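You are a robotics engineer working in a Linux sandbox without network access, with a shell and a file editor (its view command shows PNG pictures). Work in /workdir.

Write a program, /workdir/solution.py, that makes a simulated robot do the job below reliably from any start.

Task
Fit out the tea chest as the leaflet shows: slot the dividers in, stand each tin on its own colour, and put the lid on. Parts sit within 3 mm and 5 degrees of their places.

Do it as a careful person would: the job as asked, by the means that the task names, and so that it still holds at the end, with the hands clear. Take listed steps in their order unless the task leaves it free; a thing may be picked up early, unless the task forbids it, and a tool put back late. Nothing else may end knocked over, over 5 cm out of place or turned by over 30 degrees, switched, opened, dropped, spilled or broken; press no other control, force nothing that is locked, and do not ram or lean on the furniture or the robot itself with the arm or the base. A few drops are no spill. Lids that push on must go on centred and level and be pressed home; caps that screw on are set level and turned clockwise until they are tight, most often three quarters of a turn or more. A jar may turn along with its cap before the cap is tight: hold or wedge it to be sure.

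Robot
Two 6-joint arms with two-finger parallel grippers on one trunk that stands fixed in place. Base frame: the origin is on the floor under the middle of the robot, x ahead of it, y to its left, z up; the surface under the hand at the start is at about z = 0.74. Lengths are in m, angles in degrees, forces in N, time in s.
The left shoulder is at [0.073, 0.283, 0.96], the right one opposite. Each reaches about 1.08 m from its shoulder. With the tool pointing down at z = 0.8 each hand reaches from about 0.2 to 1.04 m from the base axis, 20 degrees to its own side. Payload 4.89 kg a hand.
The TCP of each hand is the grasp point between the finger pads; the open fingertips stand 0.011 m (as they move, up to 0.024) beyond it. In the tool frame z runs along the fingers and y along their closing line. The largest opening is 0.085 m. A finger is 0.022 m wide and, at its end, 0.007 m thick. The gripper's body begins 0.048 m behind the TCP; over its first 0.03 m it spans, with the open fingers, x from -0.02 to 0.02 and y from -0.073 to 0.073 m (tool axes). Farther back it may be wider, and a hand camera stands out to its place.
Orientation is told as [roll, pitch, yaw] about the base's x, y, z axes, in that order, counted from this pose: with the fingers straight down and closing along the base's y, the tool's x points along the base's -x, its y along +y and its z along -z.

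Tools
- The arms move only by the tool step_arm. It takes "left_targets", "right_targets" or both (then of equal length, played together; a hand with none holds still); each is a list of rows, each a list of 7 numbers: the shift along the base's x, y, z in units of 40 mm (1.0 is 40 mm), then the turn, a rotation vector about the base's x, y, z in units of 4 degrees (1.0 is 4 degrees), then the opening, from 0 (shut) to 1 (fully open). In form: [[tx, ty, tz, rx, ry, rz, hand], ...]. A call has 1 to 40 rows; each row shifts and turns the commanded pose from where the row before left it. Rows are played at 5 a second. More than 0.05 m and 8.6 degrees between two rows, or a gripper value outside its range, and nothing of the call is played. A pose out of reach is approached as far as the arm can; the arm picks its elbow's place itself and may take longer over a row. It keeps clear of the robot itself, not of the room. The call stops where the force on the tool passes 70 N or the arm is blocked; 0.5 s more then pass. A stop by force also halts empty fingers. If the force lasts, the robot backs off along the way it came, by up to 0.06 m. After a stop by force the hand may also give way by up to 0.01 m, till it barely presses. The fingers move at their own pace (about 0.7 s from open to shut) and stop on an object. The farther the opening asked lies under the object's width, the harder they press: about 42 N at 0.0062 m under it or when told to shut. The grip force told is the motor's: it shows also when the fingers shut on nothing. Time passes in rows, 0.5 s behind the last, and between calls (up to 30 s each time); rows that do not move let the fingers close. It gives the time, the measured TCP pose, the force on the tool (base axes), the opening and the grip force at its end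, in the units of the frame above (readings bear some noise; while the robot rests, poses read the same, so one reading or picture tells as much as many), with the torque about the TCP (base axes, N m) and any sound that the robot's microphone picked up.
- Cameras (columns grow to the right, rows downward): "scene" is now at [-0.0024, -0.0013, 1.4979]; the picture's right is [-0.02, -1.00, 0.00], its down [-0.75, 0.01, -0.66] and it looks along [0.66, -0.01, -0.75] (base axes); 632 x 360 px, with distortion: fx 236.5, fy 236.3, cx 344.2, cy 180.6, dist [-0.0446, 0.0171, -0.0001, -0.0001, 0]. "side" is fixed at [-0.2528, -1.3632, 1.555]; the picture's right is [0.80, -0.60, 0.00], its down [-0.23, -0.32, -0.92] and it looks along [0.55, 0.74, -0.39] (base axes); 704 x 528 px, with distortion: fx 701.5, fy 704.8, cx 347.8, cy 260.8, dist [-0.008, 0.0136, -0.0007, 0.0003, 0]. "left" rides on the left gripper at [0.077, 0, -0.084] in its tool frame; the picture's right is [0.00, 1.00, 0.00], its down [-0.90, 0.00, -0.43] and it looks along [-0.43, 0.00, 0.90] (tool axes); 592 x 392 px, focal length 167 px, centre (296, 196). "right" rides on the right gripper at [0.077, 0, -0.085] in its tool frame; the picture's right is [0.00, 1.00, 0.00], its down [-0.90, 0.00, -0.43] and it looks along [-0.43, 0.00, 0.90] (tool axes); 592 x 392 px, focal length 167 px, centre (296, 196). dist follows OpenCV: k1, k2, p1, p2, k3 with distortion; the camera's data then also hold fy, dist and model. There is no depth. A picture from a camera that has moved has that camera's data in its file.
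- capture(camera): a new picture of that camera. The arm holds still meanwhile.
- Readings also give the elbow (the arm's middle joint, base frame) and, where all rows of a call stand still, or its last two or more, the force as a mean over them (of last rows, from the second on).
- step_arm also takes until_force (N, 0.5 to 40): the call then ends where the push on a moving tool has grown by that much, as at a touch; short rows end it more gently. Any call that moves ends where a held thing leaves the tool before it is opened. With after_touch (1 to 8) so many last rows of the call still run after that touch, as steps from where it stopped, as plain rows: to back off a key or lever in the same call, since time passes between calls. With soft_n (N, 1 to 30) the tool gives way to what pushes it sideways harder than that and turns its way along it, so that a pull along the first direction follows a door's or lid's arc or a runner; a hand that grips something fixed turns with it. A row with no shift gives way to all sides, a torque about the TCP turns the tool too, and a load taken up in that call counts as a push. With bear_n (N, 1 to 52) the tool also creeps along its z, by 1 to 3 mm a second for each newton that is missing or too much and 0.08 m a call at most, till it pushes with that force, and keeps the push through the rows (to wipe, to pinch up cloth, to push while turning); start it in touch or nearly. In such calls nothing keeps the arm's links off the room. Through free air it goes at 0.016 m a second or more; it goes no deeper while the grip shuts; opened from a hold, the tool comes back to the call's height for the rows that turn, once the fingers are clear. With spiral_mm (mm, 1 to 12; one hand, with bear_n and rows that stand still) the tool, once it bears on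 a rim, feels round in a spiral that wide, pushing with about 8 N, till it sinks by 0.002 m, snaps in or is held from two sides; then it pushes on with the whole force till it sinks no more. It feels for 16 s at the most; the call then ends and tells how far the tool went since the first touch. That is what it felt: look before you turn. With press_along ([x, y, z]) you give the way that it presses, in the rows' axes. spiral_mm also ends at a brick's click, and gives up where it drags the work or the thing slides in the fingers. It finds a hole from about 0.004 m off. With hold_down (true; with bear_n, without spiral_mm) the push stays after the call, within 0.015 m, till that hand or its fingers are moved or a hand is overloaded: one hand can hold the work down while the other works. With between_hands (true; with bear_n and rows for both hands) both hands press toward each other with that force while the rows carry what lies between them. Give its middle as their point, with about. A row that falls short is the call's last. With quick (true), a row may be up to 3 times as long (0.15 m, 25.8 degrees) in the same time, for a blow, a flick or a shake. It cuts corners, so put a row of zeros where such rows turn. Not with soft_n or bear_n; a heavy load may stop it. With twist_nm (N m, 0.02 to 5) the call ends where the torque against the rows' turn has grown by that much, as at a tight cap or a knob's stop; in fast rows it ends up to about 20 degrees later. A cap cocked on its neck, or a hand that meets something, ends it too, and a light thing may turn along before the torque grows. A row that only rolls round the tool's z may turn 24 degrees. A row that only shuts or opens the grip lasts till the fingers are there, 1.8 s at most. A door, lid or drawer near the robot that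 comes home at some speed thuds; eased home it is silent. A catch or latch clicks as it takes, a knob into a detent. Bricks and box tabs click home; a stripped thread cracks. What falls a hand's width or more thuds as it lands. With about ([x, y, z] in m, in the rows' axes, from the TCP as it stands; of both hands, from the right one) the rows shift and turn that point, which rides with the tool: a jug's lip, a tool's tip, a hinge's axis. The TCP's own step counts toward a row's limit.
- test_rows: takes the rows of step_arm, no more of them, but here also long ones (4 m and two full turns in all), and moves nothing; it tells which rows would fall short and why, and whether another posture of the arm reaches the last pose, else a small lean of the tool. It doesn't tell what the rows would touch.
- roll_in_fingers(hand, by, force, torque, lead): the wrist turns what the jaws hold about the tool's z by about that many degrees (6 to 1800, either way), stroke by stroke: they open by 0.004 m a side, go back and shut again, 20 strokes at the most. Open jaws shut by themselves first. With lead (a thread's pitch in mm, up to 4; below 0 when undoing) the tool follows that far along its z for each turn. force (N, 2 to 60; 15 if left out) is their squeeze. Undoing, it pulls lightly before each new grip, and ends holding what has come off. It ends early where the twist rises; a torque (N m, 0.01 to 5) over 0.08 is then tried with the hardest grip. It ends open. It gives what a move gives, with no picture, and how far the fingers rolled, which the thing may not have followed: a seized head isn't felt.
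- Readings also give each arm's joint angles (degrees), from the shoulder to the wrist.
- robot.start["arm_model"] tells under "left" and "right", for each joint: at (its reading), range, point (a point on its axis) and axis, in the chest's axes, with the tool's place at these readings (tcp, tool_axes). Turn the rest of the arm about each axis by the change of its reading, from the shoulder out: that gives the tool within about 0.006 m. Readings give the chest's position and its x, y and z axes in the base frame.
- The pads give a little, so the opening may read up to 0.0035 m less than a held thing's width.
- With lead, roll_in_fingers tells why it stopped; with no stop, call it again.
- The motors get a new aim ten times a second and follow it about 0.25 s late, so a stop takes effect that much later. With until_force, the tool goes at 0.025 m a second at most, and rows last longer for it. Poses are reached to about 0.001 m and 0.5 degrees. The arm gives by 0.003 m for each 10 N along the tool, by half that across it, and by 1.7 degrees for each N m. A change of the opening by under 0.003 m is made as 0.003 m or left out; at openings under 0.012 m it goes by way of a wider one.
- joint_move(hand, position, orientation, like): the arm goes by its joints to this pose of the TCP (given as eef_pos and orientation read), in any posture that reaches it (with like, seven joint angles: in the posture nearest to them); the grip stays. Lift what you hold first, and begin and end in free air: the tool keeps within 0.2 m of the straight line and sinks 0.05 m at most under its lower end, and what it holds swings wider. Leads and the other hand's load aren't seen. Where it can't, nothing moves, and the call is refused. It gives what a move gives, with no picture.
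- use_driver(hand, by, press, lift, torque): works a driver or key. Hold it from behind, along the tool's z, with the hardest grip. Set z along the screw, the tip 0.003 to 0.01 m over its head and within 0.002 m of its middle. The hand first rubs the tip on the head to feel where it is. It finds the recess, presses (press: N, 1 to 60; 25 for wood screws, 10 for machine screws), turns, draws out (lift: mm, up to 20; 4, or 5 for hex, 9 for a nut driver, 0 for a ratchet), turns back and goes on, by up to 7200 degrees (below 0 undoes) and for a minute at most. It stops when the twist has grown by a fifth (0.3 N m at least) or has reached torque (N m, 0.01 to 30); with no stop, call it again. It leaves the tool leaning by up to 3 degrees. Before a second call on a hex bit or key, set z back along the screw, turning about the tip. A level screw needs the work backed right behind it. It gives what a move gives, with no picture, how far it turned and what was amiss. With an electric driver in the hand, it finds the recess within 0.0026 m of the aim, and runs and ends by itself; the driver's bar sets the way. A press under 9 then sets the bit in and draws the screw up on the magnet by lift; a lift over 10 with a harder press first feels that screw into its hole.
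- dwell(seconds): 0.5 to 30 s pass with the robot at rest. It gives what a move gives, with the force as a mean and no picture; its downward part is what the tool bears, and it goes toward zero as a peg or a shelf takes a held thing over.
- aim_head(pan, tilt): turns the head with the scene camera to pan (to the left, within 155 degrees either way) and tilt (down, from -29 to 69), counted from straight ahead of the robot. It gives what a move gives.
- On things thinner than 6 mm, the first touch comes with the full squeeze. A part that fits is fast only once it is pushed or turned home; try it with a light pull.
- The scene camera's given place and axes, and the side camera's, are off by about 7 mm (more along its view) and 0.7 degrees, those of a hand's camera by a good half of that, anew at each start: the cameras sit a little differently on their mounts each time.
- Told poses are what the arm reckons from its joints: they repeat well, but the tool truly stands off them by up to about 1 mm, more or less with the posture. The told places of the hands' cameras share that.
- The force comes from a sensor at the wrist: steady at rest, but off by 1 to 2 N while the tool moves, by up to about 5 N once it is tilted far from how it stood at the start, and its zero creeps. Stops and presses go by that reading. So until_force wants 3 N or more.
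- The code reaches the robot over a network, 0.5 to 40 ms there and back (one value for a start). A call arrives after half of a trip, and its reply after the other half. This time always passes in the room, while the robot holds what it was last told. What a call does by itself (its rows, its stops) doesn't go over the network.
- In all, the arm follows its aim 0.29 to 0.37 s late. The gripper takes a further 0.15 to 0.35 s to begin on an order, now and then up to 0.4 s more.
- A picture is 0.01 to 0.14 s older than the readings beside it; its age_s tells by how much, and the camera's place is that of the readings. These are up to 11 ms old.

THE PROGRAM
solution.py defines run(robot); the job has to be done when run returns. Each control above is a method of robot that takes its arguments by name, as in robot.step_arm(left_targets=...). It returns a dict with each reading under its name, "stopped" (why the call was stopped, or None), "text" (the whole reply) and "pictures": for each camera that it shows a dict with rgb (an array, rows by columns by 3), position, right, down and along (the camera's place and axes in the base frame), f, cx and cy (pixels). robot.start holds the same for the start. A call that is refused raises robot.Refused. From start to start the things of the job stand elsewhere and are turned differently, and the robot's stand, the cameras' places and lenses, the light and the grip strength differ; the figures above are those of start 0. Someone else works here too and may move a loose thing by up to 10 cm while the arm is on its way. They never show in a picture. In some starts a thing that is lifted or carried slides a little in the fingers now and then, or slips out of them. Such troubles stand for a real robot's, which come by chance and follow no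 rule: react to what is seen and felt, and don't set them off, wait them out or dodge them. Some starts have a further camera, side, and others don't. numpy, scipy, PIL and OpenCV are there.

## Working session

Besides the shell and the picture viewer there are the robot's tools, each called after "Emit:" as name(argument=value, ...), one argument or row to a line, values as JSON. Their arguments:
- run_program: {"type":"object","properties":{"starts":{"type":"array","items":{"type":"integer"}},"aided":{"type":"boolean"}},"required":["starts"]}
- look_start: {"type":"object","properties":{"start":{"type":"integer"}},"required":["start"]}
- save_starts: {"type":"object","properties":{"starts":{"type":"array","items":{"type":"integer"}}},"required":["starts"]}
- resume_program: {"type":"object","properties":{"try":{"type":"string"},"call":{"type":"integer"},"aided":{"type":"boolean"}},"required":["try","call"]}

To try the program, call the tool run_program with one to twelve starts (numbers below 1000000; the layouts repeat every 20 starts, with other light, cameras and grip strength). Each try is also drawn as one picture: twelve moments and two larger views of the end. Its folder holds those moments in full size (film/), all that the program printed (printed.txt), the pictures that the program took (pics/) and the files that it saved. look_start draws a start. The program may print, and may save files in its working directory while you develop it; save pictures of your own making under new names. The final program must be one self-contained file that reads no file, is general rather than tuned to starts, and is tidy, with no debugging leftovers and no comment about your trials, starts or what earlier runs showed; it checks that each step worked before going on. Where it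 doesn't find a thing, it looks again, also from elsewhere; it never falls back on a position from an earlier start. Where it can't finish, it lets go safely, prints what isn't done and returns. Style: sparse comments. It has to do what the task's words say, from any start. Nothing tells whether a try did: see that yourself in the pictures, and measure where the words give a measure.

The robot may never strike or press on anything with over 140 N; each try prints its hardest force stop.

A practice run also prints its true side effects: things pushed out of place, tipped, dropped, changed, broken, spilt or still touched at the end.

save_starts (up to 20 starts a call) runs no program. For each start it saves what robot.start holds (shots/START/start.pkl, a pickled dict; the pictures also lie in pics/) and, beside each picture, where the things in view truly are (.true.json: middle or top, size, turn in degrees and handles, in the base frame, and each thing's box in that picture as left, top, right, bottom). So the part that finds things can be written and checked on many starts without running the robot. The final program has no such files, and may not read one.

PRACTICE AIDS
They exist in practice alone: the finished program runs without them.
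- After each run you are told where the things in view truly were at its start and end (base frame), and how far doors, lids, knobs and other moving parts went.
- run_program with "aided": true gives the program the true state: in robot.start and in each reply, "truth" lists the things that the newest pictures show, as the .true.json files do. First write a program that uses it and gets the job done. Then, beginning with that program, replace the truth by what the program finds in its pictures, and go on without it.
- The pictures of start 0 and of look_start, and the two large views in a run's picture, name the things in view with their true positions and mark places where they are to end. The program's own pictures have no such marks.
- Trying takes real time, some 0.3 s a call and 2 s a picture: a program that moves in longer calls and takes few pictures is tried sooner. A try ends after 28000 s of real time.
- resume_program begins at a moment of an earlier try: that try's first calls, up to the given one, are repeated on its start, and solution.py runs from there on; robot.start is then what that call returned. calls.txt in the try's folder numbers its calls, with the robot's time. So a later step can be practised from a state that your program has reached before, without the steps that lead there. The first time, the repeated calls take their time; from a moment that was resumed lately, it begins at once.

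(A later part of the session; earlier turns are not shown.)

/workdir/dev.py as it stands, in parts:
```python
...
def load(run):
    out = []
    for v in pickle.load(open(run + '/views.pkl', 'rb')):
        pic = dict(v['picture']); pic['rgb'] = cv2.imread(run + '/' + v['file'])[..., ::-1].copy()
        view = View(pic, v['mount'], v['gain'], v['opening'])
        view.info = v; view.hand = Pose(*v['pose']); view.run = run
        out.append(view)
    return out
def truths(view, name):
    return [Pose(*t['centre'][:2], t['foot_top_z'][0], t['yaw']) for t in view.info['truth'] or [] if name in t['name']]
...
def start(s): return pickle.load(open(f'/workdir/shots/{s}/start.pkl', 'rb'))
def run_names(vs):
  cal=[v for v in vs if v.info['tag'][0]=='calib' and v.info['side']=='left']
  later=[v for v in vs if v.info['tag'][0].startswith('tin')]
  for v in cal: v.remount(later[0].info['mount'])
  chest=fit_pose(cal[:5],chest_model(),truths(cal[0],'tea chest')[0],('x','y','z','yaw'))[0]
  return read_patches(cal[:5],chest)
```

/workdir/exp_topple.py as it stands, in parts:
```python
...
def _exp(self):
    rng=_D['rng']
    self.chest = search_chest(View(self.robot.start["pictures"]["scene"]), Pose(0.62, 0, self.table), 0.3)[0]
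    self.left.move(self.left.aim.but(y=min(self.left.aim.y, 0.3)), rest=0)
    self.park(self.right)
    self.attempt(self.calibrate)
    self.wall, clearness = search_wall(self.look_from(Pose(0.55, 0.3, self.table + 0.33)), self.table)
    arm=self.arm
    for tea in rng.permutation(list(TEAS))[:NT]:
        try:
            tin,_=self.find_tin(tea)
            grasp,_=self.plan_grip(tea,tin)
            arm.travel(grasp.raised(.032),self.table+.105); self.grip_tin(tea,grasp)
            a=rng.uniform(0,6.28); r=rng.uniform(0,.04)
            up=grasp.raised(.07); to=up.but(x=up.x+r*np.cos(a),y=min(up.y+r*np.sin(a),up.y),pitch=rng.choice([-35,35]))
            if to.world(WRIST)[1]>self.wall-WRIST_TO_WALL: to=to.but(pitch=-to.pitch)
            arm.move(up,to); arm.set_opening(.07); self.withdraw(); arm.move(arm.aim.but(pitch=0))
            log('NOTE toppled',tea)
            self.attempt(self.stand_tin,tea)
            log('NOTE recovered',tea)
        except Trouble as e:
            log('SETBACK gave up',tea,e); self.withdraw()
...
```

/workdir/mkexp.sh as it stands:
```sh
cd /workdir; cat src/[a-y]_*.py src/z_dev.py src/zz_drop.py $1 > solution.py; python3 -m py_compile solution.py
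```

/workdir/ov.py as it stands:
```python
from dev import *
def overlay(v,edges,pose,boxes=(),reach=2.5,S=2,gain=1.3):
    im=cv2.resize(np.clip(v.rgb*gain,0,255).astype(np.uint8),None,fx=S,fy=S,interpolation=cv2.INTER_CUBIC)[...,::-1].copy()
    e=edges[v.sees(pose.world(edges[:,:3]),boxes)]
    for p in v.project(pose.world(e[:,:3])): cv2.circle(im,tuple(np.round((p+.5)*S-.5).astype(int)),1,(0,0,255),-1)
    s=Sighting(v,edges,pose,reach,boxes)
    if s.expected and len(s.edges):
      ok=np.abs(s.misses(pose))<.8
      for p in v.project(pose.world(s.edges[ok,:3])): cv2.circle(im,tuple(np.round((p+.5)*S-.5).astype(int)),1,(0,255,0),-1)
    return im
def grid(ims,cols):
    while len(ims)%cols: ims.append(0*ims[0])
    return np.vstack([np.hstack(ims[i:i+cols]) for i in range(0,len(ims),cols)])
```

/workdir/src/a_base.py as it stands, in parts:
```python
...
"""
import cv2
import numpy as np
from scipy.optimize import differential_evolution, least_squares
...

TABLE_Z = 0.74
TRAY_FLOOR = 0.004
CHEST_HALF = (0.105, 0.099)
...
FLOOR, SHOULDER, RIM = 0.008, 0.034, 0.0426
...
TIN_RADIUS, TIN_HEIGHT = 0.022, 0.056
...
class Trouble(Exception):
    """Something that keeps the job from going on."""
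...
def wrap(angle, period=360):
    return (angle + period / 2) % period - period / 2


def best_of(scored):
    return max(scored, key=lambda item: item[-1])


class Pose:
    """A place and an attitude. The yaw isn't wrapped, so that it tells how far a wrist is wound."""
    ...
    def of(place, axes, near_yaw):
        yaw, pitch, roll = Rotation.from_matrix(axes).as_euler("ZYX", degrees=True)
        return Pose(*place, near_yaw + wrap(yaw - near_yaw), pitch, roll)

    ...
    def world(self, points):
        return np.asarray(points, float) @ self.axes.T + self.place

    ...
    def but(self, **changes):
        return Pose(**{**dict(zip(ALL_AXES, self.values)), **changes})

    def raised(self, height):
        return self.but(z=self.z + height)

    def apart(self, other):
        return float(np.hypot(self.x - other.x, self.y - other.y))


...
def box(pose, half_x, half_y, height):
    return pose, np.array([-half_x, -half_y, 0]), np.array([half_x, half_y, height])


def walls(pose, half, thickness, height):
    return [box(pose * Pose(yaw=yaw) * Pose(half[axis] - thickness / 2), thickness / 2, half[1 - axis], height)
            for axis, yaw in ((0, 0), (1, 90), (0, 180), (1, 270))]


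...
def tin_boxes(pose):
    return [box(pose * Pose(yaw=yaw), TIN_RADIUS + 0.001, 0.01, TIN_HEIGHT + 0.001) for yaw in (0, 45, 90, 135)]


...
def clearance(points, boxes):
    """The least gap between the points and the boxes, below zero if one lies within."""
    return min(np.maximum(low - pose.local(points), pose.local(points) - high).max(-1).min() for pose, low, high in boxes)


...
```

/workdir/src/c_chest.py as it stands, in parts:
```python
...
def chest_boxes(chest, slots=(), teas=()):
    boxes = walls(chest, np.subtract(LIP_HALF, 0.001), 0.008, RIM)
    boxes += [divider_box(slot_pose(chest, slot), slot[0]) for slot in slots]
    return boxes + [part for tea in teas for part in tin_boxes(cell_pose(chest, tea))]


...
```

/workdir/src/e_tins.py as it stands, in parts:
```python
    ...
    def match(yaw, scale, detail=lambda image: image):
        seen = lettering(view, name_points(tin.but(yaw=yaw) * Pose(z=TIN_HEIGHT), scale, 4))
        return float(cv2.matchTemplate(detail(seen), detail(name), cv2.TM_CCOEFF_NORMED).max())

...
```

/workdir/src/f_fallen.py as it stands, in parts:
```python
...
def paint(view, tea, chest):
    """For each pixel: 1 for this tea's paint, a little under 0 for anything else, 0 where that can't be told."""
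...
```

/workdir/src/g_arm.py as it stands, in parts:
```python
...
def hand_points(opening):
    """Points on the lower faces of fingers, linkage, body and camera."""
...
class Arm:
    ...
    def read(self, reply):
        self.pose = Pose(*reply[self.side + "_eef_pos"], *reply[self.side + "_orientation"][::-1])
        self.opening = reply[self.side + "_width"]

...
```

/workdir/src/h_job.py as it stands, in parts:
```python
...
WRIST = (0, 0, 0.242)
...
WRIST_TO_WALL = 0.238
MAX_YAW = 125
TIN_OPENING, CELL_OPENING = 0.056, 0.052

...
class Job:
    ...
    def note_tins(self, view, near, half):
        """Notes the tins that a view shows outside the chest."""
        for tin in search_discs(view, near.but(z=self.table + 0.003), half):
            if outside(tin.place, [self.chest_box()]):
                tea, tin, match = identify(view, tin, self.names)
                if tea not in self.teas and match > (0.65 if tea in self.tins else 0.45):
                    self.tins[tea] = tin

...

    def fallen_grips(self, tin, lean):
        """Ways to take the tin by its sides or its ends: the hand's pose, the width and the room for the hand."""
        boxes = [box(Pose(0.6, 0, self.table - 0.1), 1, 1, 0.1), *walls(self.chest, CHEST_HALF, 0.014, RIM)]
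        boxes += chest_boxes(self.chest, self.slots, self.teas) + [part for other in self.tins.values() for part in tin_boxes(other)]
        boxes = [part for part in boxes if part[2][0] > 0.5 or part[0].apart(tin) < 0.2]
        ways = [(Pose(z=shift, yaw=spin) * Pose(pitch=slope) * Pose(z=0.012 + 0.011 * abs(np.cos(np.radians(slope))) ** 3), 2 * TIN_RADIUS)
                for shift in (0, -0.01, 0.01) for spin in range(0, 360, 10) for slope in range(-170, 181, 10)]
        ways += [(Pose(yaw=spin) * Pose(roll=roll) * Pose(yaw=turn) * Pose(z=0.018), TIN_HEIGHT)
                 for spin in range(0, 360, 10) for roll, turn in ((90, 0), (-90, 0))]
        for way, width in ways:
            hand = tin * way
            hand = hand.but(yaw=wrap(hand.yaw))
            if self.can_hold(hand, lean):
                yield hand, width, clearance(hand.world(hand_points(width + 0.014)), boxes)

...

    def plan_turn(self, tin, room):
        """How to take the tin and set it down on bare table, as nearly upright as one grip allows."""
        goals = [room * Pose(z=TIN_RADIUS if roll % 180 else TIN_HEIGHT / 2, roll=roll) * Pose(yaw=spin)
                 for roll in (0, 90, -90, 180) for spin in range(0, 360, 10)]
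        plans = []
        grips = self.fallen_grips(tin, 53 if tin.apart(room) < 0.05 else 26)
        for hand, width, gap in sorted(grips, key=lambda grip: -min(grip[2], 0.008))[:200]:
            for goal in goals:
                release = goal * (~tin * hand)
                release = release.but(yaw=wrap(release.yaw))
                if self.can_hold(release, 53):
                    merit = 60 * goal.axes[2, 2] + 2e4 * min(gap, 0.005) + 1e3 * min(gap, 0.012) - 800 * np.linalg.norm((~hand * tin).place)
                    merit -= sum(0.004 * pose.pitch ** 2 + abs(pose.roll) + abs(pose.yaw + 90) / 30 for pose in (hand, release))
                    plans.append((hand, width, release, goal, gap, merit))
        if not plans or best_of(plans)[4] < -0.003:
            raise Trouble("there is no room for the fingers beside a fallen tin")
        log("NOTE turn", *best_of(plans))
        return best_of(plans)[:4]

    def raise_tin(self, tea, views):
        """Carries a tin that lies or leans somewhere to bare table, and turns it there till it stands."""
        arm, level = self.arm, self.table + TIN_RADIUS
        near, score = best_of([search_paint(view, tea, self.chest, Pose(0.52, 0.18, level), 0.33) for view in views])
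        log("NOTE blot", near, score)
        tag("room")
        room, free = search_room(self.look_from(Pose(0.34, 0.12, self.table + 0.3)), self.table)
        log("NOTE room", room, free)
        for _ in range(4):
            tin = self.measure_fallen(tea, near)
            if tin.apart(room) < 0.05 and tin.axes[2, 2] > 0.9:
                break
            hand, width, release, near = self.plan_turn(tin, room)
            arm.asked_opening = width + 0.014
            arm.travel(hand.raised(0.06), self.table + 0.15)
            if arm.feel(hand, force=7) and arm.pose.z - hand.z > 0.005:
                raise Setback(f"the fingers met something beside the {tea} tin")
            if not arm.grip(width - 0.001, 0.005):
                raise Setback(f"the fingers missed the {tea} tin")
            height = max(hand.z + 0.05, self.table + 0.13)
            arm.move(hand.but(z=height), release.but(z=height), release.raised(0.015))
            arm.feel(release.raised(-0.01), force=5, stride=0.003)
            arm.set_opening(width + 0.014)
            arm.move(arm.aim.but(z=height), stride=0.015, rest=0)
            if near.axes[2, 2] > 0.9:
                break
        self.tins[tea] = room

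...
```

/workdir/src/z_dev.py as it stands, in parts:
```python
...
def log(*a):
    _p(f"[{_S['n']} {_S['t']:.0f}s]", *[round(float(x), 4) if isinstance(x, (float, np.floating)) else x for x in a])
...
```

Emit:
run_program(
  starts=[0],
  aided=true,
)

```text
start 0: the program ran to its end; ended at 509 s after 249 calls; force stops 0; side effects: none; picture: runs/019_start0/film.png
truly, at the start (base frame, m): tea chest middle [0.613, -0.015, 0.761], turned -172.0 degrees; long divider middle [0.672, -0.173, 0.76], turned 0.0 degrees; short divider middle [0.673, -0.229, 0.76], turned 0.0 degrees; long divider middle [0.673, -0.201, 0.76], turned 0.0 degrees; short divider middle [0.673, -0.257, 0.76], turned 0.0 degrees; rooibos tin middle [0.675, 0.246, 0.772], turned -106.0 degrees; ginger tin middle [0.587, 0.337, 0.772], turned -108.0 degrees; camomile tin middle [0.751, 0.278, 0.772], turned -57.0 degrees; mint tin middle [0.606, 0.182, 0.772], turned -74.0 degrees; sencha tin middle [0.761, 0.201, 0.772], turned -108.0 degrees; assam tin middle [0.664, 0.346, 0.772], turned -57.0 degrees; berry tin middle [0.508, 0.182, 0.768], turned -42.0 degrees; rose tin middle [0.742, 0.356, 0.772], turned -74.0 degrees; oolong tin middle [0.575, 0.258, 0.772], turned -16.0 degrees; glazed lid middle [0.674, -0.378, 0.776], turned -90.0 degrees; cream tray middle [0.674, 0.269, 0.747], turned -83.0 degrees
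truly, at the end (base frame, m): tea chest middle [0.613, -0.015, 0.761], turned -172.0 degrees; long divider middle [0.672, -0.173, 0.76], turned 0.0 degrees; short divider middle [0.673, -0.229, 0.76], turned 0.0 degrees; long divider middle [0.673, -0.201, 0.76], turned 0.0 degrees; short divider middle [0.673, -0.257, 0.76], turned 0.0 degrees; rooibos tin middle [0.682, -0.064, 0.776], turned -173.0 degrees; ginger tin middle [0.621, -0.072, 0.776], turned -171.0 degrees; camomile tin middle [0.751, 0.278, 0.772], turned -57.0 degrees; mint tin middle [0.606, 0.182, 0.772], turned -74.0 degrees; sencha tin middle [0.612, -0.016, 0.776], turned -172.0 degrees; assam tin middle [0.664, 0.346, 0.772], turned -57.0 degrees; berry tin middle [0.508, 0.182, 0.768], turned -42.0 degrees; rose tin middle [0.742, 0.356, 0.772], turned -74.0 degrees; oolong tin middle [0.542, 0.034, 0.776], turned -172.0 degrees; glazed lid middle [0.674, -0.378, 0.776], turned -90.0 degrees; leaflet middle [0.937, 0.0, 0.873], turned -88.0 degrees
solution.py:1316: UserWarning: Gimbal lock detected. Setting third angle to zero since it is not possible to uniquely determine all angles.
  goals = [room * Pose(z=TIN_RADIUS if roll % 180 else TIN_HEIGHT / 2, roll=roll) * Pose(yaw=spin)
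solution.py:1298: UserWarning: Gimbal lock detected. Setting third angle to zero since it is not possible to uniquely determine all angles.
  ways = [(Pose(z=shift, yaw=spin) * Pose(pitch=slope) * Pose(z=0.012 + 0.011 * abs(np.cos(np.radians(slope))) ** 3), 2 * TIN_RADIUS)
solution.py:1322: UserWarning: Gimbal lock detected. Setting third angle to zero since it is not possible to uniquely determine all angles.
  release = goal * (~tin * hand)
END calls 249 cpu 86
```

```bash
cd /workdir; cat > note.py <<'E'
import sys,re
for run in sys.argv[1:]:
    print('==',run); last={}
    for l in open(run+'/log.txt'):
        m=re.match(r'\s+TRUTH (.*?) \((.*)\)',l)
        if m: last[m.group(1)]=m.group(2)
        if 'NOTE toppled' in l or 'drop planned' in l: tea=re.search(r"(camomile|ginger|rooibos|assam|sencha|mint|oolong|rose|berry|$)",l).group(1)
        if 'search chest' in l or 'NOTE room' in l and float(l.split()[-1])>.07: continue
        if 'NOTE' in l or 'SETBACK' in l or 'Error' in l or ('stopped' in l and 'TOUCH' not in l):
            print(l.rstrip()[:260].replace('NOTE ',''), '  TRUE '+last.get(tea+' tin','') if 'NOTE fallen' in l else '')
E
python3 note.py runs/019_*
```

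```text
== runs/019_start0
[29 60s] toppled rooibos 
[53 107s] recovered rooibos 
[65 133s] toppled oolong 
[99 202s] recovered oolong 
[112 228s] toppled ginger 
   125 l 34r [0.5895, 0.342, 0.8655] [-0.1, -0.4, 9.8] w 0.0319 0.1 F [0.0, -0.7, 0.5] [0.08, 0.0, -0.02] stopped in row 5 (left hand): the held thing left the tool; the commanded pose is now the measured one 
[125 252s] SETBACK a part slipped out of the left hand 
[150 298s] recovered ginger 
[162 323s] toppled sencha 
[171 339s] blot <656.0 204.0 762.8 | 0.0 0.0 0.0> 0.5133 
[185 357s] fallen <652.3 202.7 765.0 | 3.3 0.0 -87.8> 0.7641 41.6155 0.6924   TRUE [0.652, 0.203, 0.766], 3.0, 90
[185 357s] turn <652.3 202.0 783.0 | 3.3 0.0 2.2> 0.056 <380.0 120.0 780.8 | 0.0 0.0 0.0> <380.0 120.0 762.8 | 0.0 0.0 -90.0> 0.0133 89.2602 
[206 409s] fallen <381.4 119.4 761.5 | -0.6 0.0 90.5> 0.6919 1.1616 43.8604   TRUE [0.38, 0.12, 0.761], -1.0, 90
[206 409s] turn <381.4 118.9 772.9 | -90.6 -39.5 0.0> 0.044 <380.0 108.6 768.4 | -90.0 50.0 0.0> <380.0 120.0 768.8 | 0.0 0.0 0.0> 0.0101 144.725 
[249 509s] recovered sencha 
```

```bash
cd /workdir; python3 - <<'E'
p='src/h_job.py'; s=open(p).read()
a=s.index('    def fallen_grips'); b=s.index('    def raise_tin')
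s=s[:a]+'''    def plan_turn(self, tin, room):
        """How to take a fallen tin and set it down on bare table: the hand's two poses and the width in between."""
        floor = box(Pose(z=self.table - 0.1), 2, 2, 0.1)
        boxes = walls(self.chest, CHEST_HALF, 0.014, RIM) + chest_boxes(self.chest, self.slots, self.teas)
        boxes += [part for other in self.tins.values() if other.apart(tin) < 0.2 for part in tin_boxes(other)]
        plans = []
        for grip, width in tin_grips():
            hand = Pose.of(tin.world(grip.place), tin.axes @ grip.axes, 0)
            steep = tin.apart(room) < 0.05 and abs(hand.yaw + 90) < 30
            if (abs(hand.yaw) > MAX_YAW or abs(hand.roll) > 20 or not (-43 < hand.pitch < 53 if steep else abs(hand.pitch) < 26)
                    or hand.world(WRIST)[1] > self.wall - WRIST_TO_WALL):
                continue
            release, points = set_down(~grip, room), hand_points(width + TIN_PLAY)
            gap = min(clearance(hand.world(points), boxes + [floor]), clearance(release.world(points), [floor]))
            merit = 60 * (release * ~grip).axes[2, 2] + 2e4 * min(gap, 0.005) + 1e3 * min(gap, 0.012)
            merit -= 800 * np.linalg.norm(grip.place) + 0.004 * (hand.pitch ** 2 + release.pitch ** 2) + abs(hand.roll)
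            plans.append((hand, release, width, gap, merit - abs(hand.yaw - release.yaw) / 30))
        if not plans or best_of(plans)[3] < -0.003:
            raise Trouble("there is no room for the fingers beside it")
        log("NOTE turn", *best_of(plans))
        return best_of(plans)[:3]

'''+s[b:]
s=s.replace("hand, width, release, near = self.plan_turn(tin, room)","hand, release, width = self.plan_turn(tin, room)")
s=s.replace("width + 0.014","width + TIN_PLAY")
s=s.replace('''            if near.axes[2, 2] > 0.9:
                break
        self.tins[tea] = room''','''            near = room.but(z=level)
            if (release * ~hand * tin).axes[2, 2] > 0.9:
                break
        self.tins[tea] = room''')
s=s.replace("TIN_OPENING, CELL_OPENING = 0.056, 0.052","TIN_OPENING, CELL_OPENING, TIN_PLAY = 0.056, 0.052, 0.012")
open(p,'w').write(s)
p='src/f_fallen.py'; s=open(p).read()
s=s.rstrip()+'''


def tin_grips():
    """Poses of the hand in a tin's frame that take it by its sides or by its ends, each with the width gripped."""
    for spin in range(0, 360, 10):
        for roll in (90, -90):
            yield Pose(yaw=spin, roll=roll) * Pose(z=0.018), TIN_HEIGHT
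        for slope in range(-170, 181, 10):
            back = 0.012 + 0.011 * abs(np.cos(np.radians(slope))) ** 3
            for shift in (0, -0.01, 0.01):
                yield Pose(z=shift, yaw=spin, pitch=slope) * Pose(z=back), 2 * TIN_RADIUS


def set_down(held, room):
    """The hand's pose that stands the held tin at a place if the wrist can lean so far, or else lays it across."""
    x, y, z = held.axes[:, 2]
    pitches = [wrap(tilt - np.degrees(np.arctan2(x, z))) for tilt in (0, 90, -90, 180)]
    hand = Pose() if abs(y) > 0.7 else Pose(yaw=-90, pitch=next(pitch for pitch in pitches if -43 < pitch < 53))
    tin = hand * held
    height = TIN_HEIGHT / 2 if abs(tin.axes[2, 2]) > 0.7 else TIN_RADIUS
    return Pose(*room.raised(height).place - tin.place, hand.yaw, hand.pitch)


'''
open(p,'w').write(s)
p='src/a_base.py'; s=open(p).read()
s=s.replace('import cv2\n','import warnings\n\nimport cv2\n').replace('TABLE_Z = 0.74','warnings.filterwarnings("ignore", "Gimbal lock")\n\nTABLE_Z = 0.74')
open(p,'w').write(s)
s=open('exp_topple.py').read()
s=s.replace("pitch=rng.choice([-35,35]))","pitch=grasp.pitch+(rng.choice([-1,1]) if not grasp.pitch else -np.sign(grasp.pitch))*rng.uniform(48,60))")
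s=s.replace("if to.world(WRIST)[1]>self.wall-WRIST_TO_WALL: to=to.but(pitch=-to.pitch)","if to.world(WRIST)[1]>self.wall-WRIST_TO_WALL or to.world(WRIST)[0]>.8: to=to.but(pitch=-to.pitch)\n            to=to.but(y=to.y-max(to.world(WRIST)[1]-self.wall+WRIST_TO_WALL,0))")
open('exp_topple.py','w').write(s)
E
sh mkexp.sh exp_topple.py
```

```text
(no output)
```

Emit:
run_program(
  starts=[1,2,4],
  aided=true,
)

```text
start 1: the program ran to its end; ended at 722 s after 359 calls; force stops 0; side effects: none; picture: runs/020_start1/film.png
truly, at the start (base frame, m): tea chest middle [0.65, 0.083, 0.761], turned -90.0 degrees; long divider middle [0.693, -0.101, 0.76], turned -11.0 degrees; short divider middle [0.683, -0.156, 0.76], turned -11.0 degrees; long divider middle [0.688, -0.128, 0.76], turned -11.0 degrees; short divider middle [0.678, -0.183, 0.76], turned -11.0 degrees; rooibos tin middle [0.627, 0.276, 0.772], turned -104.0 degrees; ginger tin middle [0.565, 0.439, 0.772], turned -121.0 degrees; camomile tin middle [0.712, 0.346, 0.772], turned -70.0 degrees; mint tin middle [0.549, 0.284, 0.772], turned -87.0 degrees; sencha tin middle [0.705, 0.269, 0.772], turned -121.0 degrees; assam tin middle [0.642, 0.432, 0.772], turned -70.0 degrees; berry tin middle [0.557, 0.362, 0.772], turned -104.0 degrees; rose tin middle [0.72, 0.424, 0.772], turned -87.0 degrees; oolong tin middle [0.635, 0.354, 0.772], turned -121.0 degrees; glazed lid middle [0.655, -0.302, 0.776], turned -101.0 degrees; cream tray middle [0.635, 0.354, 0.747], turned -96.0 degrees
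truly, at the end (base frame, m): tea chest middle [0.65, 0.082, 0.761], turned -90.0 degrees; long divider middle [0.693, -0.101, 0.76], turned -11.0 degrees; short divider middle [0.683, -0.156, 0.76], turned -11.0 degrees; long divider middle [0.688, -0.128, 0.76], turned -11.0 degrees; short divider middle [0.678, -0.183, 0.76], turned -11.0 degrees; rooibos tin middle [0.708, 0.146, 0.776], turned -90.0 degrees; ginger tin middle [0.709, 0.082, 0.776], turned -90.0 degrees; camomile tin middle [0.668, 0.309, 0.766], turned 57.0 degrees; mint tin middle [0.549, 0.284, 0.772], turned -87.0 degrees; sencha tin middle [0.705, 0.269, 0.772], turned -121.0 degrees; assam tin middle [0.642, 0.432, 0.772], turned -70.0 degrees; berry tin middle [0.557, 0.362, 0.772], turned -104.0 degrees; rose tin middle [0.72, 0.424, 0.772], turned -87.0 degrees; oolong tin middle [0.636, 0.383, 0.765], turned -76.0 degrees; glazed lid middle [0.655, -0.302, 0.776], turned -101.0 degrees; leaflet middle [0.93, 0.085, 0.873], turned -90.0 degrees
END calls 359 cpu 170

start 2: the program ran to its end; ended at 449 s after 219 calls; force stops 0; side effects: none; picture: runs/020_start2/film.png
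truly, at the start (base frame, m): tea chest middle [0.643, 0.003, 0.761], turned 172.0 degrees; long divider middle [0.679, -0.172, 0.76], turned -4.0 degrees; short divider middle [0.675, -0.228, 0.76], turned -4.0 degrees; long divider middle [0.677, -0.2, 0.76], turned -4.0 degrees; short divider middle [0.673, -0.256, 0.76], turned -4.0 degrees; rooibos tin middle [0.696, 0.206, 0.772], turned -106.0 degrees; ginger tin middle [0.641, 0.372, 0.772], turned -123.0 degrees; camomile tin middle [0.784, 0.272, 0.772], turned -72.0 degrees; mint tin middle [0.619, 0.217, 0.772], turned -89.0 degrees; sencha tin middle [0.794, 0.186, 0.772], turned -88.0 degrees; assam tin middle [0.718, 0.36, 0.772], turned -72.0 degrees; berry tin middle [0.55, 0.264, 0.768], turned 169.0 degrees; rose tin middle [0.796, 0.349, 0.772], turned -89.0 degrees; oolong tin middle [0.682, 0.281, 0.772], turned 157.0 degrees; glazed lid middle [0.665, -0.377, 0.776], turned -94.0 degrees; black tray middle [0.669, -0.317, 0.747], turned -94.0 degrees
truly, at the end (base frame, m): tea chest middle [0.643, 0.003, 0.761], turned 172.0 degrees; long divider middle [0.679, -0.172, 0.76], turned -4.0 degrees; short divider middle [0.675, -0.228, 0.76], turned -4.0 degrees; long divider middle [0.677, -0.2, 0.76], turned -4.0 degrees; short divider middle [0.673, -0.256, 0.76], turned -4.0 degrees; rooibos tin middle [0.698, -0.063, 0.776], turned 172.0 degrees; ginger tin middle [0.635, -0.055, 0.776], turned 173.0 degrees; camomile tin middle [0.574, -0.047, 0.776], turned 172.0 degrees; mint tin middle [0.704, -0.005, 0.776], turned 172.0 degrees; sencha tin middle [0.794, 0.186, 0.772], turned -88.0 degrees; assam tin middle [0.718, 0.36, 0.772], turned -72.0 degrees; berry tin middle [0.55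, 0.264, 0.768], turned 169.0 degrees; rose tin middle [0.796, 0.349, 0.772], turned -89.0 degrees; oolong tin middle [0.682, 0.281, 0.772], turned 157.0 degrees; glazed lid middle [0.665, -0.377, 0.776], turned -94.0 degrees; leaflet middle [0.978, -0.04, 0.873], turned -88.0 degrees
END calls 219 cpu 70

start 4: the program ran to its end; ended at 502 s after 246 calls; force stops 0; side effects: none; picture: runs/020_start4/film.png
truly, at the start (base frame, m): tea chest middle [0.541, -0.001, 0.761], turned 87.0 degrees; long divider middle [0.538, -0.176, 0.76], turned 8.0 degrees; short divider middle [0.546, -0.231, 0.76], turned 8.0 degrees; long divider middle [0.542, -0.204, 0.76], turned 8.0 degrees; short divider middle [0.549, -0.259, 0.76], turned 8.0 degrees; rooibos tin middle [0.662, 0.176, 0.772], turned -116.0 degrees; ginger tin middle [0.597, 0.347, 0.772], turned -118.0 degrees; camomile tin middle [0.766, 0.267, 0.772], turned -94.0 degrees; mint tin middle [0.59, 0.192, 0.772], turned -84.0 degrees; sencha tin middle [0.746, 0.184, 0.772], turned -118.0 degrees; assam tin middle [0.675, 0.344, 0.772], turned -67.0 degrees; berry tin middle [0.508, 0.253, 0.768], turned 1.0 degrees; rose tin middle [0.753, 0.34, 0.772], turned -84.0 degrees; oolong tin middle [0.671, 0.266, 0.772], turned -118.0 degrees; glazed lid middle [0.566, -0.379, 0.776], turned -82.0 degrees; cream tray middle [0.671, 0.266, 0.747], turned -93.0 degrees
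truly, at the end (base frame, m): tea chest middle [0.541, -0.001, 0.761], turned 87.0 degrees; long divider middle [0.538, -0.176, 0.76], turned 8.0 degrees; short divider middle [0.546, -0.231, 0.76], turned 8.0 degrees; long divider middle [0.542, -0.204, 0.76], turned 8.0 degrees; short divider middle [0.549, -0.259, 0.76], turned 8.0 degrees; rooibos tin middle [0.662, 0.176, 0.772], turned -116.0 degrees; ginger tin middle [0.484, 0.001, 0.776], turned 87.0 degrees; camomile tin middle [0.766, 0.267, 0.772], turned -94.0 degrees; mint tin middle [0.537, -0.061, 0.776], turned 87.0 degrees; sencha tin middle [0.541, -0.001, 0.776], turned 88.0 degrees; assam tin middle [0.675, 0.344, 0.772], turned -67.0 degrees; berry tin middle [0.508, 0.253, 0.768], turned 1.0 degrees; rose tin middle [0.753, 0.34, 0.772], turned -84.0 degrees; oolong tin middle [0.61, 0.248, 0.766], turned -104.0 degrees; glazed lid middle [0.566, -0.379, 0.776], turned -82.0 degrees; black tray middle [0.558, -0.319, 0.747], turned -82.0 degrees
END calls 246 cpu 75
```

```bash
cd /workdir; python3 note.py runs/020_*
```

```text
== runs/020_start1
[28 61s] toppled camomile 
[36 78s] blot <672.0 320.0 762.1 | 0.0 0.0 0.0> 0.346 
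[50 98s] fallen <667.7 310.2 764.5 | 57.5 0.0 90.1> 0.4278 2.6958 42.9903   TRUE [0.668, 0.309, 0.766], 57.0, 90
[50 98s] SETBACK gave up camomile there is no room for the fingers beside it 
[61 129s] toppled rooibos 
[69 147s] blot <624.0 216.0 762.1 | 0.0 0.0 0.0> 0.5966 
[83 165s] fallen <624.3 220.3 771.1 | -0.0 0.0 -66.0> 1.0515 1.2318 37.4083   TRUE [0.624, 0.219, 0.773], 61.0, 116
[83 165s] turn <624.3 217.4 782.8 | -90.0 14.0 -0.0> <380.0 122.1 773.9 | -90.0 -10.0 0.0> 0.044 0.0125 101.164 
[100 203s] fallen <379.6 120.6 759.8 | 0.8 0.0 -90.2> 0.8143 0.3285 17.8218   TRUE [0.379, 0.12, 0.762], -1.0, 90
[100 203s] turn <379.7 117.7 770.7 | -89.2 49.8 -0.0> <380.0 130.9 771.0 | -90.0 -40.0 0.0> 0.044 0.0088 143.3634 
   104 l 27r [0.3792, 0.1308, 0.8552] [0.1, -40.0, -90.0] w 0.0111 2.0 F [0.0, 0.8, 0.3] [-0.06, 0.04, 0.04] heard: thud stopped in row 21 (left hand): the held thing left the tool; the commanded pose is now the measured one 
[104 221s] SETBACK a part slipped out of the left hand 
[116 245s] blot <388.0 172.0 762.1 | 0.0 0.0 0.0> 0.4754 
[130 264s] fallen <380.9 172.1 759.4 | 0.0 0.0 -89.7> 0.7347 25.0281 0.3992   TRUE [0.381, 0.171, 0.762], -3.0, 90
[130 264s] turn <380.9 172.0 771.4 | -90.0 0.3 0.0> <360.0 44.0 774.1 | -90.0 0.0 0.0> 0.044 0.0115 101.8775 
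[147 300s] fallen <360.6 44.2 758.4 | -0.4 0.0 -90.5> 0.6332 25.5184 0.3955   TRUE [0.36, 0.043, 0.762], -2.0, 90
[147 300s] turn <360.6 43.9 769.9 | -90.4 -40.5 -0.0> <360.0 32.6 767.7 | -90.0 50.0 0.0> 0.044 0.0064 140.7119 
[174 362s] recovered rooibos 
[188 391s] toppled oolong 
[198 409s] blot <808.0 432.0 762.1 | 0.0 0.0 0.0> 0.4458 
[211 427s] fallen <843.0 467.0 811.6 | 67.8 0.0 -30.5> -0.0579 0.0892 0.0619   TRUE [0.636, 0.383, 0.765], -76.0, 90
[211 427s] SETBACK the oolong tin isn't to be seen 
[222 454s] blot <776.0 -72.0 762.1 | 0.0 0.0 0.0> 0.4134 
[229 466s] SETBACK the left arm fell short of its aim 
[240 487s] blot <848.0 456.0 762.1 | 0.0 0.0 0.0> 0.464 
[255 508s] fallen <883.0 421.3 817.0 | -94.1 0.0 -55.5> 0.4295 0.3699 0.2044   TRUE [0.636, 0.383, 0.765], -76.0, 90
[255 508s] turn <883.0 421.3 828.7 | -4.1 25.5 -0.0> <380.0 129.6 774.6 | -90.0 -30.0 0.0> 0.044 0.0119 153.5893 
[256 520s] SETBACK the left arm fell short of its aim 
[266 540s] blot <848.0 460.0 762.1 | 0.0 0.0 0.0> 0.4327 
[279 558s] fallen <883.0 425.1 817.0 | 85.8 0.0 55.9> 0.3503 0.3336 0.2126   TRUE [0.636, 0.383, 0.765], -76.0, 90
[279 558s] turn <883.1 425.0 828.6 | -4.2 25.9 -0.0> <380.0 129.6 774.6 | -90.0 -30.0 0.0> 0.044 0.0119 153.5181 
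[280 572s] SETBACK the left arm fell short of its aim 
[292 593s] blot <812.0 440.0 762.1 | 0.0 0.0 0.0> 0.4461 
[305 612s] fallen <847.0 405.1 817.0 | -4.4 0.0 -11.5> -0.0473 0.1014 0.0874   TRUE [0.636, 0.383, 0.765], -76.0, 90
[305 612s] SETBACK the oolong tin isn't to be seen 
[306 619s] SETBACK gave up oolong the oolong tin isn't to be seen 
[320 646s] toppled ginger 
   331 l 31r [0.6004, 0.4422, 0.8715] [0.0, -0.1, 10.0] w 0.01 2.2 F [-0.2, 0.3, 0.2] [-0.04, -0.01, -0.02] stopped in row 5 (left hand): the held thing left the tool; the commanded pose is now the measured one 
[331 671s] SETBACK a part slipped out of the left hand 
[359 722s] recovered ginger 
== runs/020_start2
[31 67s] toppled camomile 
[40 86s] blot <848.0 272.0 762.6 | 0.0 0.0 0.0> 0.6094 
[52 102s] fallen <813.0 266.4 774.0 | 83.6 0.0 -21.8> 0.8453 0.0 0.0   TRUE [0.805, 0.267, 0.772], -77.0, 0
[52 102s] turn <812.1 266.5 786.7 | -6.4 -11.8 0.0> <380.0 116.1 780.7 | -90.0 10.0 0.0> 0.044 0.0071 153.1738 
[80 166s] recovered camomile 
[92 195s] toppled mint 
[115 241s] recovered mint 
[127 267s] toppled ginger 
   142 l 33r [0.6573, 0.3093, 0.8807] [0.0, -5.8, 22.9] w 0.0105 2.0 F [0.7, 0.6, -0.6] [-0.07, 0.06, 0.01] stopped in row 9 (left hand): the held thing left the tool; the commanded pose is now the measured one 
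[142 298s] SETBACK a part slipped out of the left hand 
   157 l 32r [0.6569, 0.3016, 0.8803] [0.2, 0.0, 59.2] w 0.0178 1.1 F [0.1, 0.4, -0.3] [-0.05, 0.0, 0.01] stopped in row 8 (left hand): the held thing left the tool; the commanded pose is now the measured one 
[157 329s] SETBACK a part slipped out of the left hand 
[184 380s] recovered ginger 
[196 406s] toppled rooibos 
[219 449s] recovered rooibos 
== runs/020_start4
[28 63s] toppled ginger 
[64 136s] recovered ginger 
[79 164s] toppled mint 
[110 224s] recovered mint 
[122 251s] toppled sencha 
[144 301s] recovered sencha 
[157 329s] toppled oolong 
[161 337s] blot <500.0 -148.0 762.0 | 0.0 0.0 0.0> 0.4536 
[177 361s] fallen <503.6 -176.0 762.3 | -81.3 0.0 -96.3> 0.6723 2.3081 2.5581   TRUE [0.61, 0.248, 0.766], -104.0, 90
[177 361s] turn <504.9 -175.8 774.3 | 8.7 6.3 0.0> <372.0 124.0 774.0 | -90.0 0.0 0.0> 0.044 0.0134 98.9499 
[180 374s] SETBACK the fingers met something beside the oolong tin 
[188 390s] blot <504.0 -148.0 762.0 | 0.0 0.0 0.0> 0.4514 
[204 412s] fallen <501.5 -176.2 762.1 | -81.8 0.0 -97.3> 0.6856 2.3845 2.9334   TRUE [0.61, 0.248, 0.766], -104.0, 90
[204 412s] turn <503.0 -175.9 774.0 | 8.2 7.3 0.0> <372.0 120.0 774.0 | -90.0 0.0 0.0> 0.044 0.013 98.9152 
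[206 423s] SETBACK the fingers met something beside the oolong tin 
[213 438s] blot <500.0 -148.0 762.0 | 0.0 0.0 0.0> 0.4292 
[230 461s] fallen <505.9 -175.1 764.3 | -82.8 0.0 -104.5> 0.6674 1.6375 2.0938   TRUE [0.61, 0.248, 0.766], -104.0, 90
[230 461s] turn <499.6 -175.9 777.8 | 7.2 -25.5 0.0> <372.0 108.6 777.6 | -90.0 50.0 0.0> 0.044 0.0153 144.2308 
[233 475s] SETBACK the fingers met something beside the oolong tin 
[242 498s] SETBACK the left arm fell short of its aim 
[244 500s] SETBACK the left arm fell short of its aim 
[245 501s] SETBACK gave up oolong the left arm fell short of its aim 
```

```bash
cd /workdir; cat > t28.py <<'E'
from dev import *
from ov import grid
ims=[]
for run,lo,hi,tea in(('runs/020_start1',188,199,'oolong'),('runs/020_start4',157,162,'oolong'),('runs/020_start2',31,41,'camomile')):
    vs=[v for v in load(run) if lo<v.info['n']<=hi and v.info['tag'][0] in('tin survey','tin first')]
    print(run,[(v.info['n'],v.info['tag']) for v in vs])
    for v in vs[:3]:
        c=[truths(w,'tea chest') for w in vs]; c=[x for x in c if x][0][0]
        im=np.clip(v.rgb*1.4,0,255).astype(np.uint8); p=paint(v,tea,c)
        im[p>0]=(255,0,255)
        ims.append(im[...,::-1].copy())
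cv2.imwrite('v/a.png',grid(ims,3))
E
python3 t28.py; grep -E '^\[(3[1-9]|40) ' runs/020_start2/log.txt | cut -c1-160;  grep -E '^\[(15[7-9]|16[01]) ' runs/020_start4/log.txt | cut -c1-160
```

```text
runs/020_start1 [(190, ('tin survey',)), (192, ('tin survey',)), (194, ('tin survey',)), (198, ('tin survey',))]
runs/020_start4 [(159, ('tin survey',)), (161, ('tin first', np.str_('oolong')))]
runs/020_start2 [(33, ('tin survey',)), (35, ('tin survey',)), (38, ('tin survey',)), (40, ('tin survey',))]
[31 67s] NOTE toppled camomile
[40 86s] NOTE blot <848.0 272.0 762.6 | 0.0 0.0 0.0> 0.6094
[157 329s] NOTE toppled oolong
[161 337s] tin oolong oolong <607.2 254.1 743.0 | -71.0 0.0 0.0> 0.3611 0.2643
[161 337s] tin oolong oolong <550.6 268.1 743.0 | 107.0 0.0 0.0> 0.5278 0.2185
[161 337s] tin oolong oolong <603.7 260.2 743.0 | 176.0 0.0 0.0> 0.4583 0.3461
[161 337s] NOTE blot <500.0 -148.0 762.0 | 0.0 0.0 0.0> 0.4536
```

View /workdir/v/a.png

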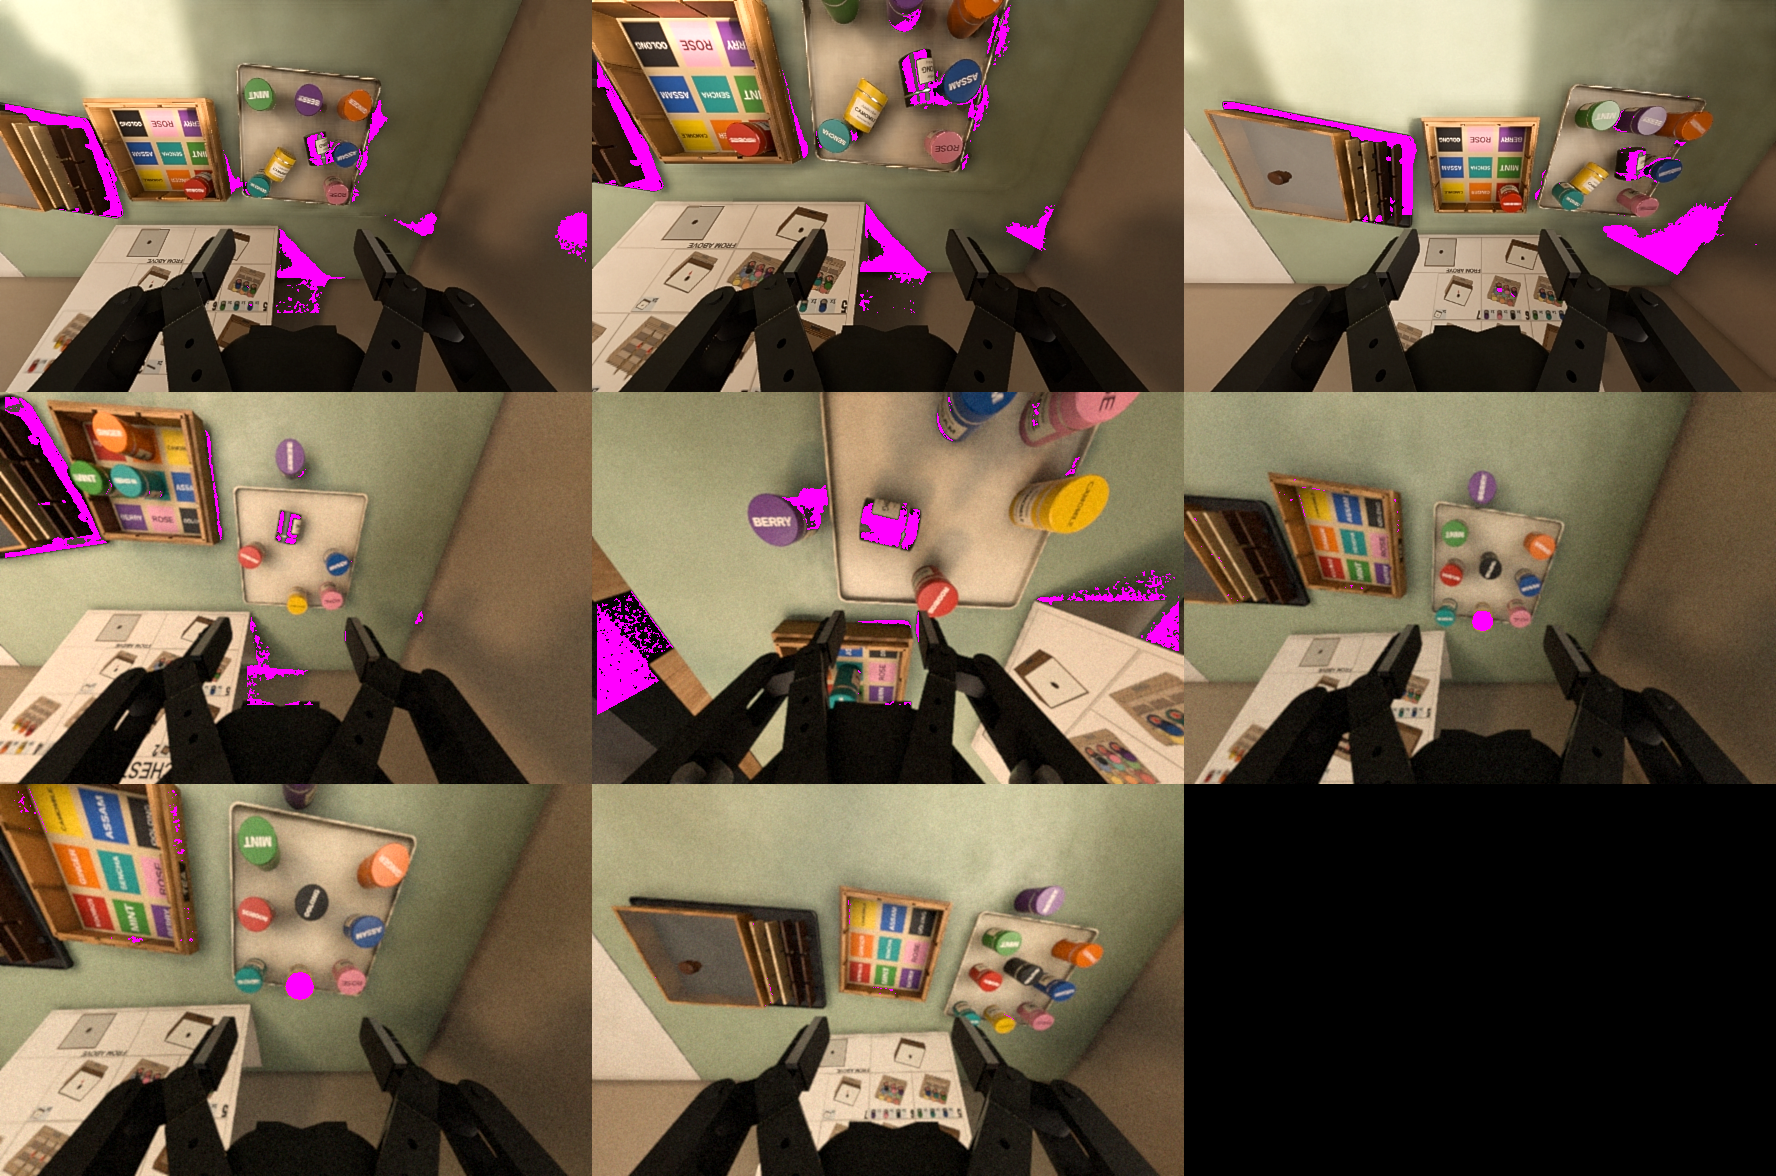

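```bash
cd /workdir; cat > t29.py <<'E'
from dev import *
vs=load('runs/020_start1')
class R: start=start(1)
def tag(*a): pass
j=Job(R); j.names=run_names(vs); j.wall=.684; j.chest=truths(vs[0],'tea chest')[0]; j.arm.table=.74
for v in vs:
    if 28<v.info['n']<=50:
        j.note_tins(v,Pose(v.eye[0]+.05,v.eye[1],.74),.3 if 'survey' in v.info['tag'][0] else .13); print(v.info['n'],v.info['tag'],{k:(round(p.x*1000),round(p.y*1000)) for k,p in j.tins.items()})
j.tins.pop('camomile',None)
log=print
print(j.plan_turn(Pose(.6677,.3102,.7645,57.5,0,90.1)*Pose(roll=180),Pose(.38,.12,.74)))
E
python3 t29.py; grep wall runs/020_start1/log.txt
```

```text
30 ('tin survey',) {'ginger': (565, 440), 'assam': (641, 432), 'oolong': (635, 357), 'berry': (557, 362), 'mint': (551, 286), 'sencha': (706, 272), 'rose': (718, 427), 'rooibos': (627, 278), 'camomile': (675, 310)}
32 ('tin survey',) {'ginger': (565, 440), 'assam': (642, 431), 'oolong': (634, 355), 'berry': (557, 362), 'mint': (551, 286), 'sencha': (707, 270), 'rose': (719, 425), 'rooibos': (628, 277), 'camomile': (675, 310)}
34 ('tin survey',) {'ginger': (565, 440), 'assam': (642, 431), 'oolong': (634, 355), 'berry': (556, 364), 'mint': (551, 286), 'sencha': (701, 272), 'rose': (719, 425), 'rooibos': (626, 279), 'camomile': (675, 310)}
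36 ('tin survey',) {'ginger': (564, 441), 'assam': (642, 431), 'oolong': (634, 355), 'berry': (556, 364), 'mint': (548, 286), 'sencha': (701, 272), 'rose': (719, 425), 'rooibos': (626, 280), 'camomile': (675, 310)}
38 ('room',) {'ginger': (564, 441), 'assam': (642, 431), 'oolong': (634, 355), 'berry': (556, 364), 'mint': (548, 286), 'sencha': (701, 272), 'rose': (719, 425), 'rooibos': (626, 280), 'camomile': (675, 310)}
42 ('fallen', np.str_('camomile')) {'ginger': (564, 441), 'assam': (642, 431), 'oolong': (634, 355), 'berry': (557, 361), 'mint': (551, 284), 'sencha': (704, 270), 'rose': (719, 425), 'rooibos': (627, 276), 'camomile': (675, 310)}
44 ('fallen', np.str_('camomile')) {'ginger': (564, 441), 'assam': (642, 431), 'oolong': (633, 354), 'berry': (557, 361), 'mint': (551, 284), 'sencha': (705, 269), 'rose': (719, 425), 'rooibos': (627, 276), 'camomile': (675, 310)}
46 ('fallen', np.str_('camomile')) {'ginger': (564, 441), 'assam': (642, 431), 'oolong': (633, 354), 'berry': (557, 361), 'mint': (551, 284), 'sencha': (704, 270), 'rose': (719, 425), 'rooibos': (627, 276), 'camomile': (675, 310)}
48 ('fallen', np.str_('camomile')) {'ginger': (564, 441), 'assam': (642, 431), 'oolong': (634, 355), 'berry': (557, 361), 'mint': (551, 284), 'sencha': (705, 271), 'rose': (719, 425), 'rooibos': (627, 278), 'camomile': (675, 310)}
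50 ('fallen', np.str_('camomile')) {'ginger': (564, 441), 'assam': (642, 435), 'oolong': (634, 357), 'berry': (557, 363), 'mint': (549, 285), 'sencha': (704, 273), 'rose': (718, 427), 'rooibos': (627, 280), 'camomile': (675, 310)}Traceback (most recent call last):
  File "/workdir/t29.py", line 11, in <module>
    print(j.plan_turn(Pose(.6677,.3102,.7645,57.5,0,90.1)*Pose(roll=180),Pose(.38,.12,.74)))
          ~~~~~~~~~~~^^^^^^^^^^^^^^^^^^^^^^^^^^^^^^^^^^^^^^^^^^^^^^^^^^^^^^^^^^^^^^^^^^^^^^
  File "sol", line 1336, in plan_turn
dev.Trouble: there is no room for the fingers beside it
```

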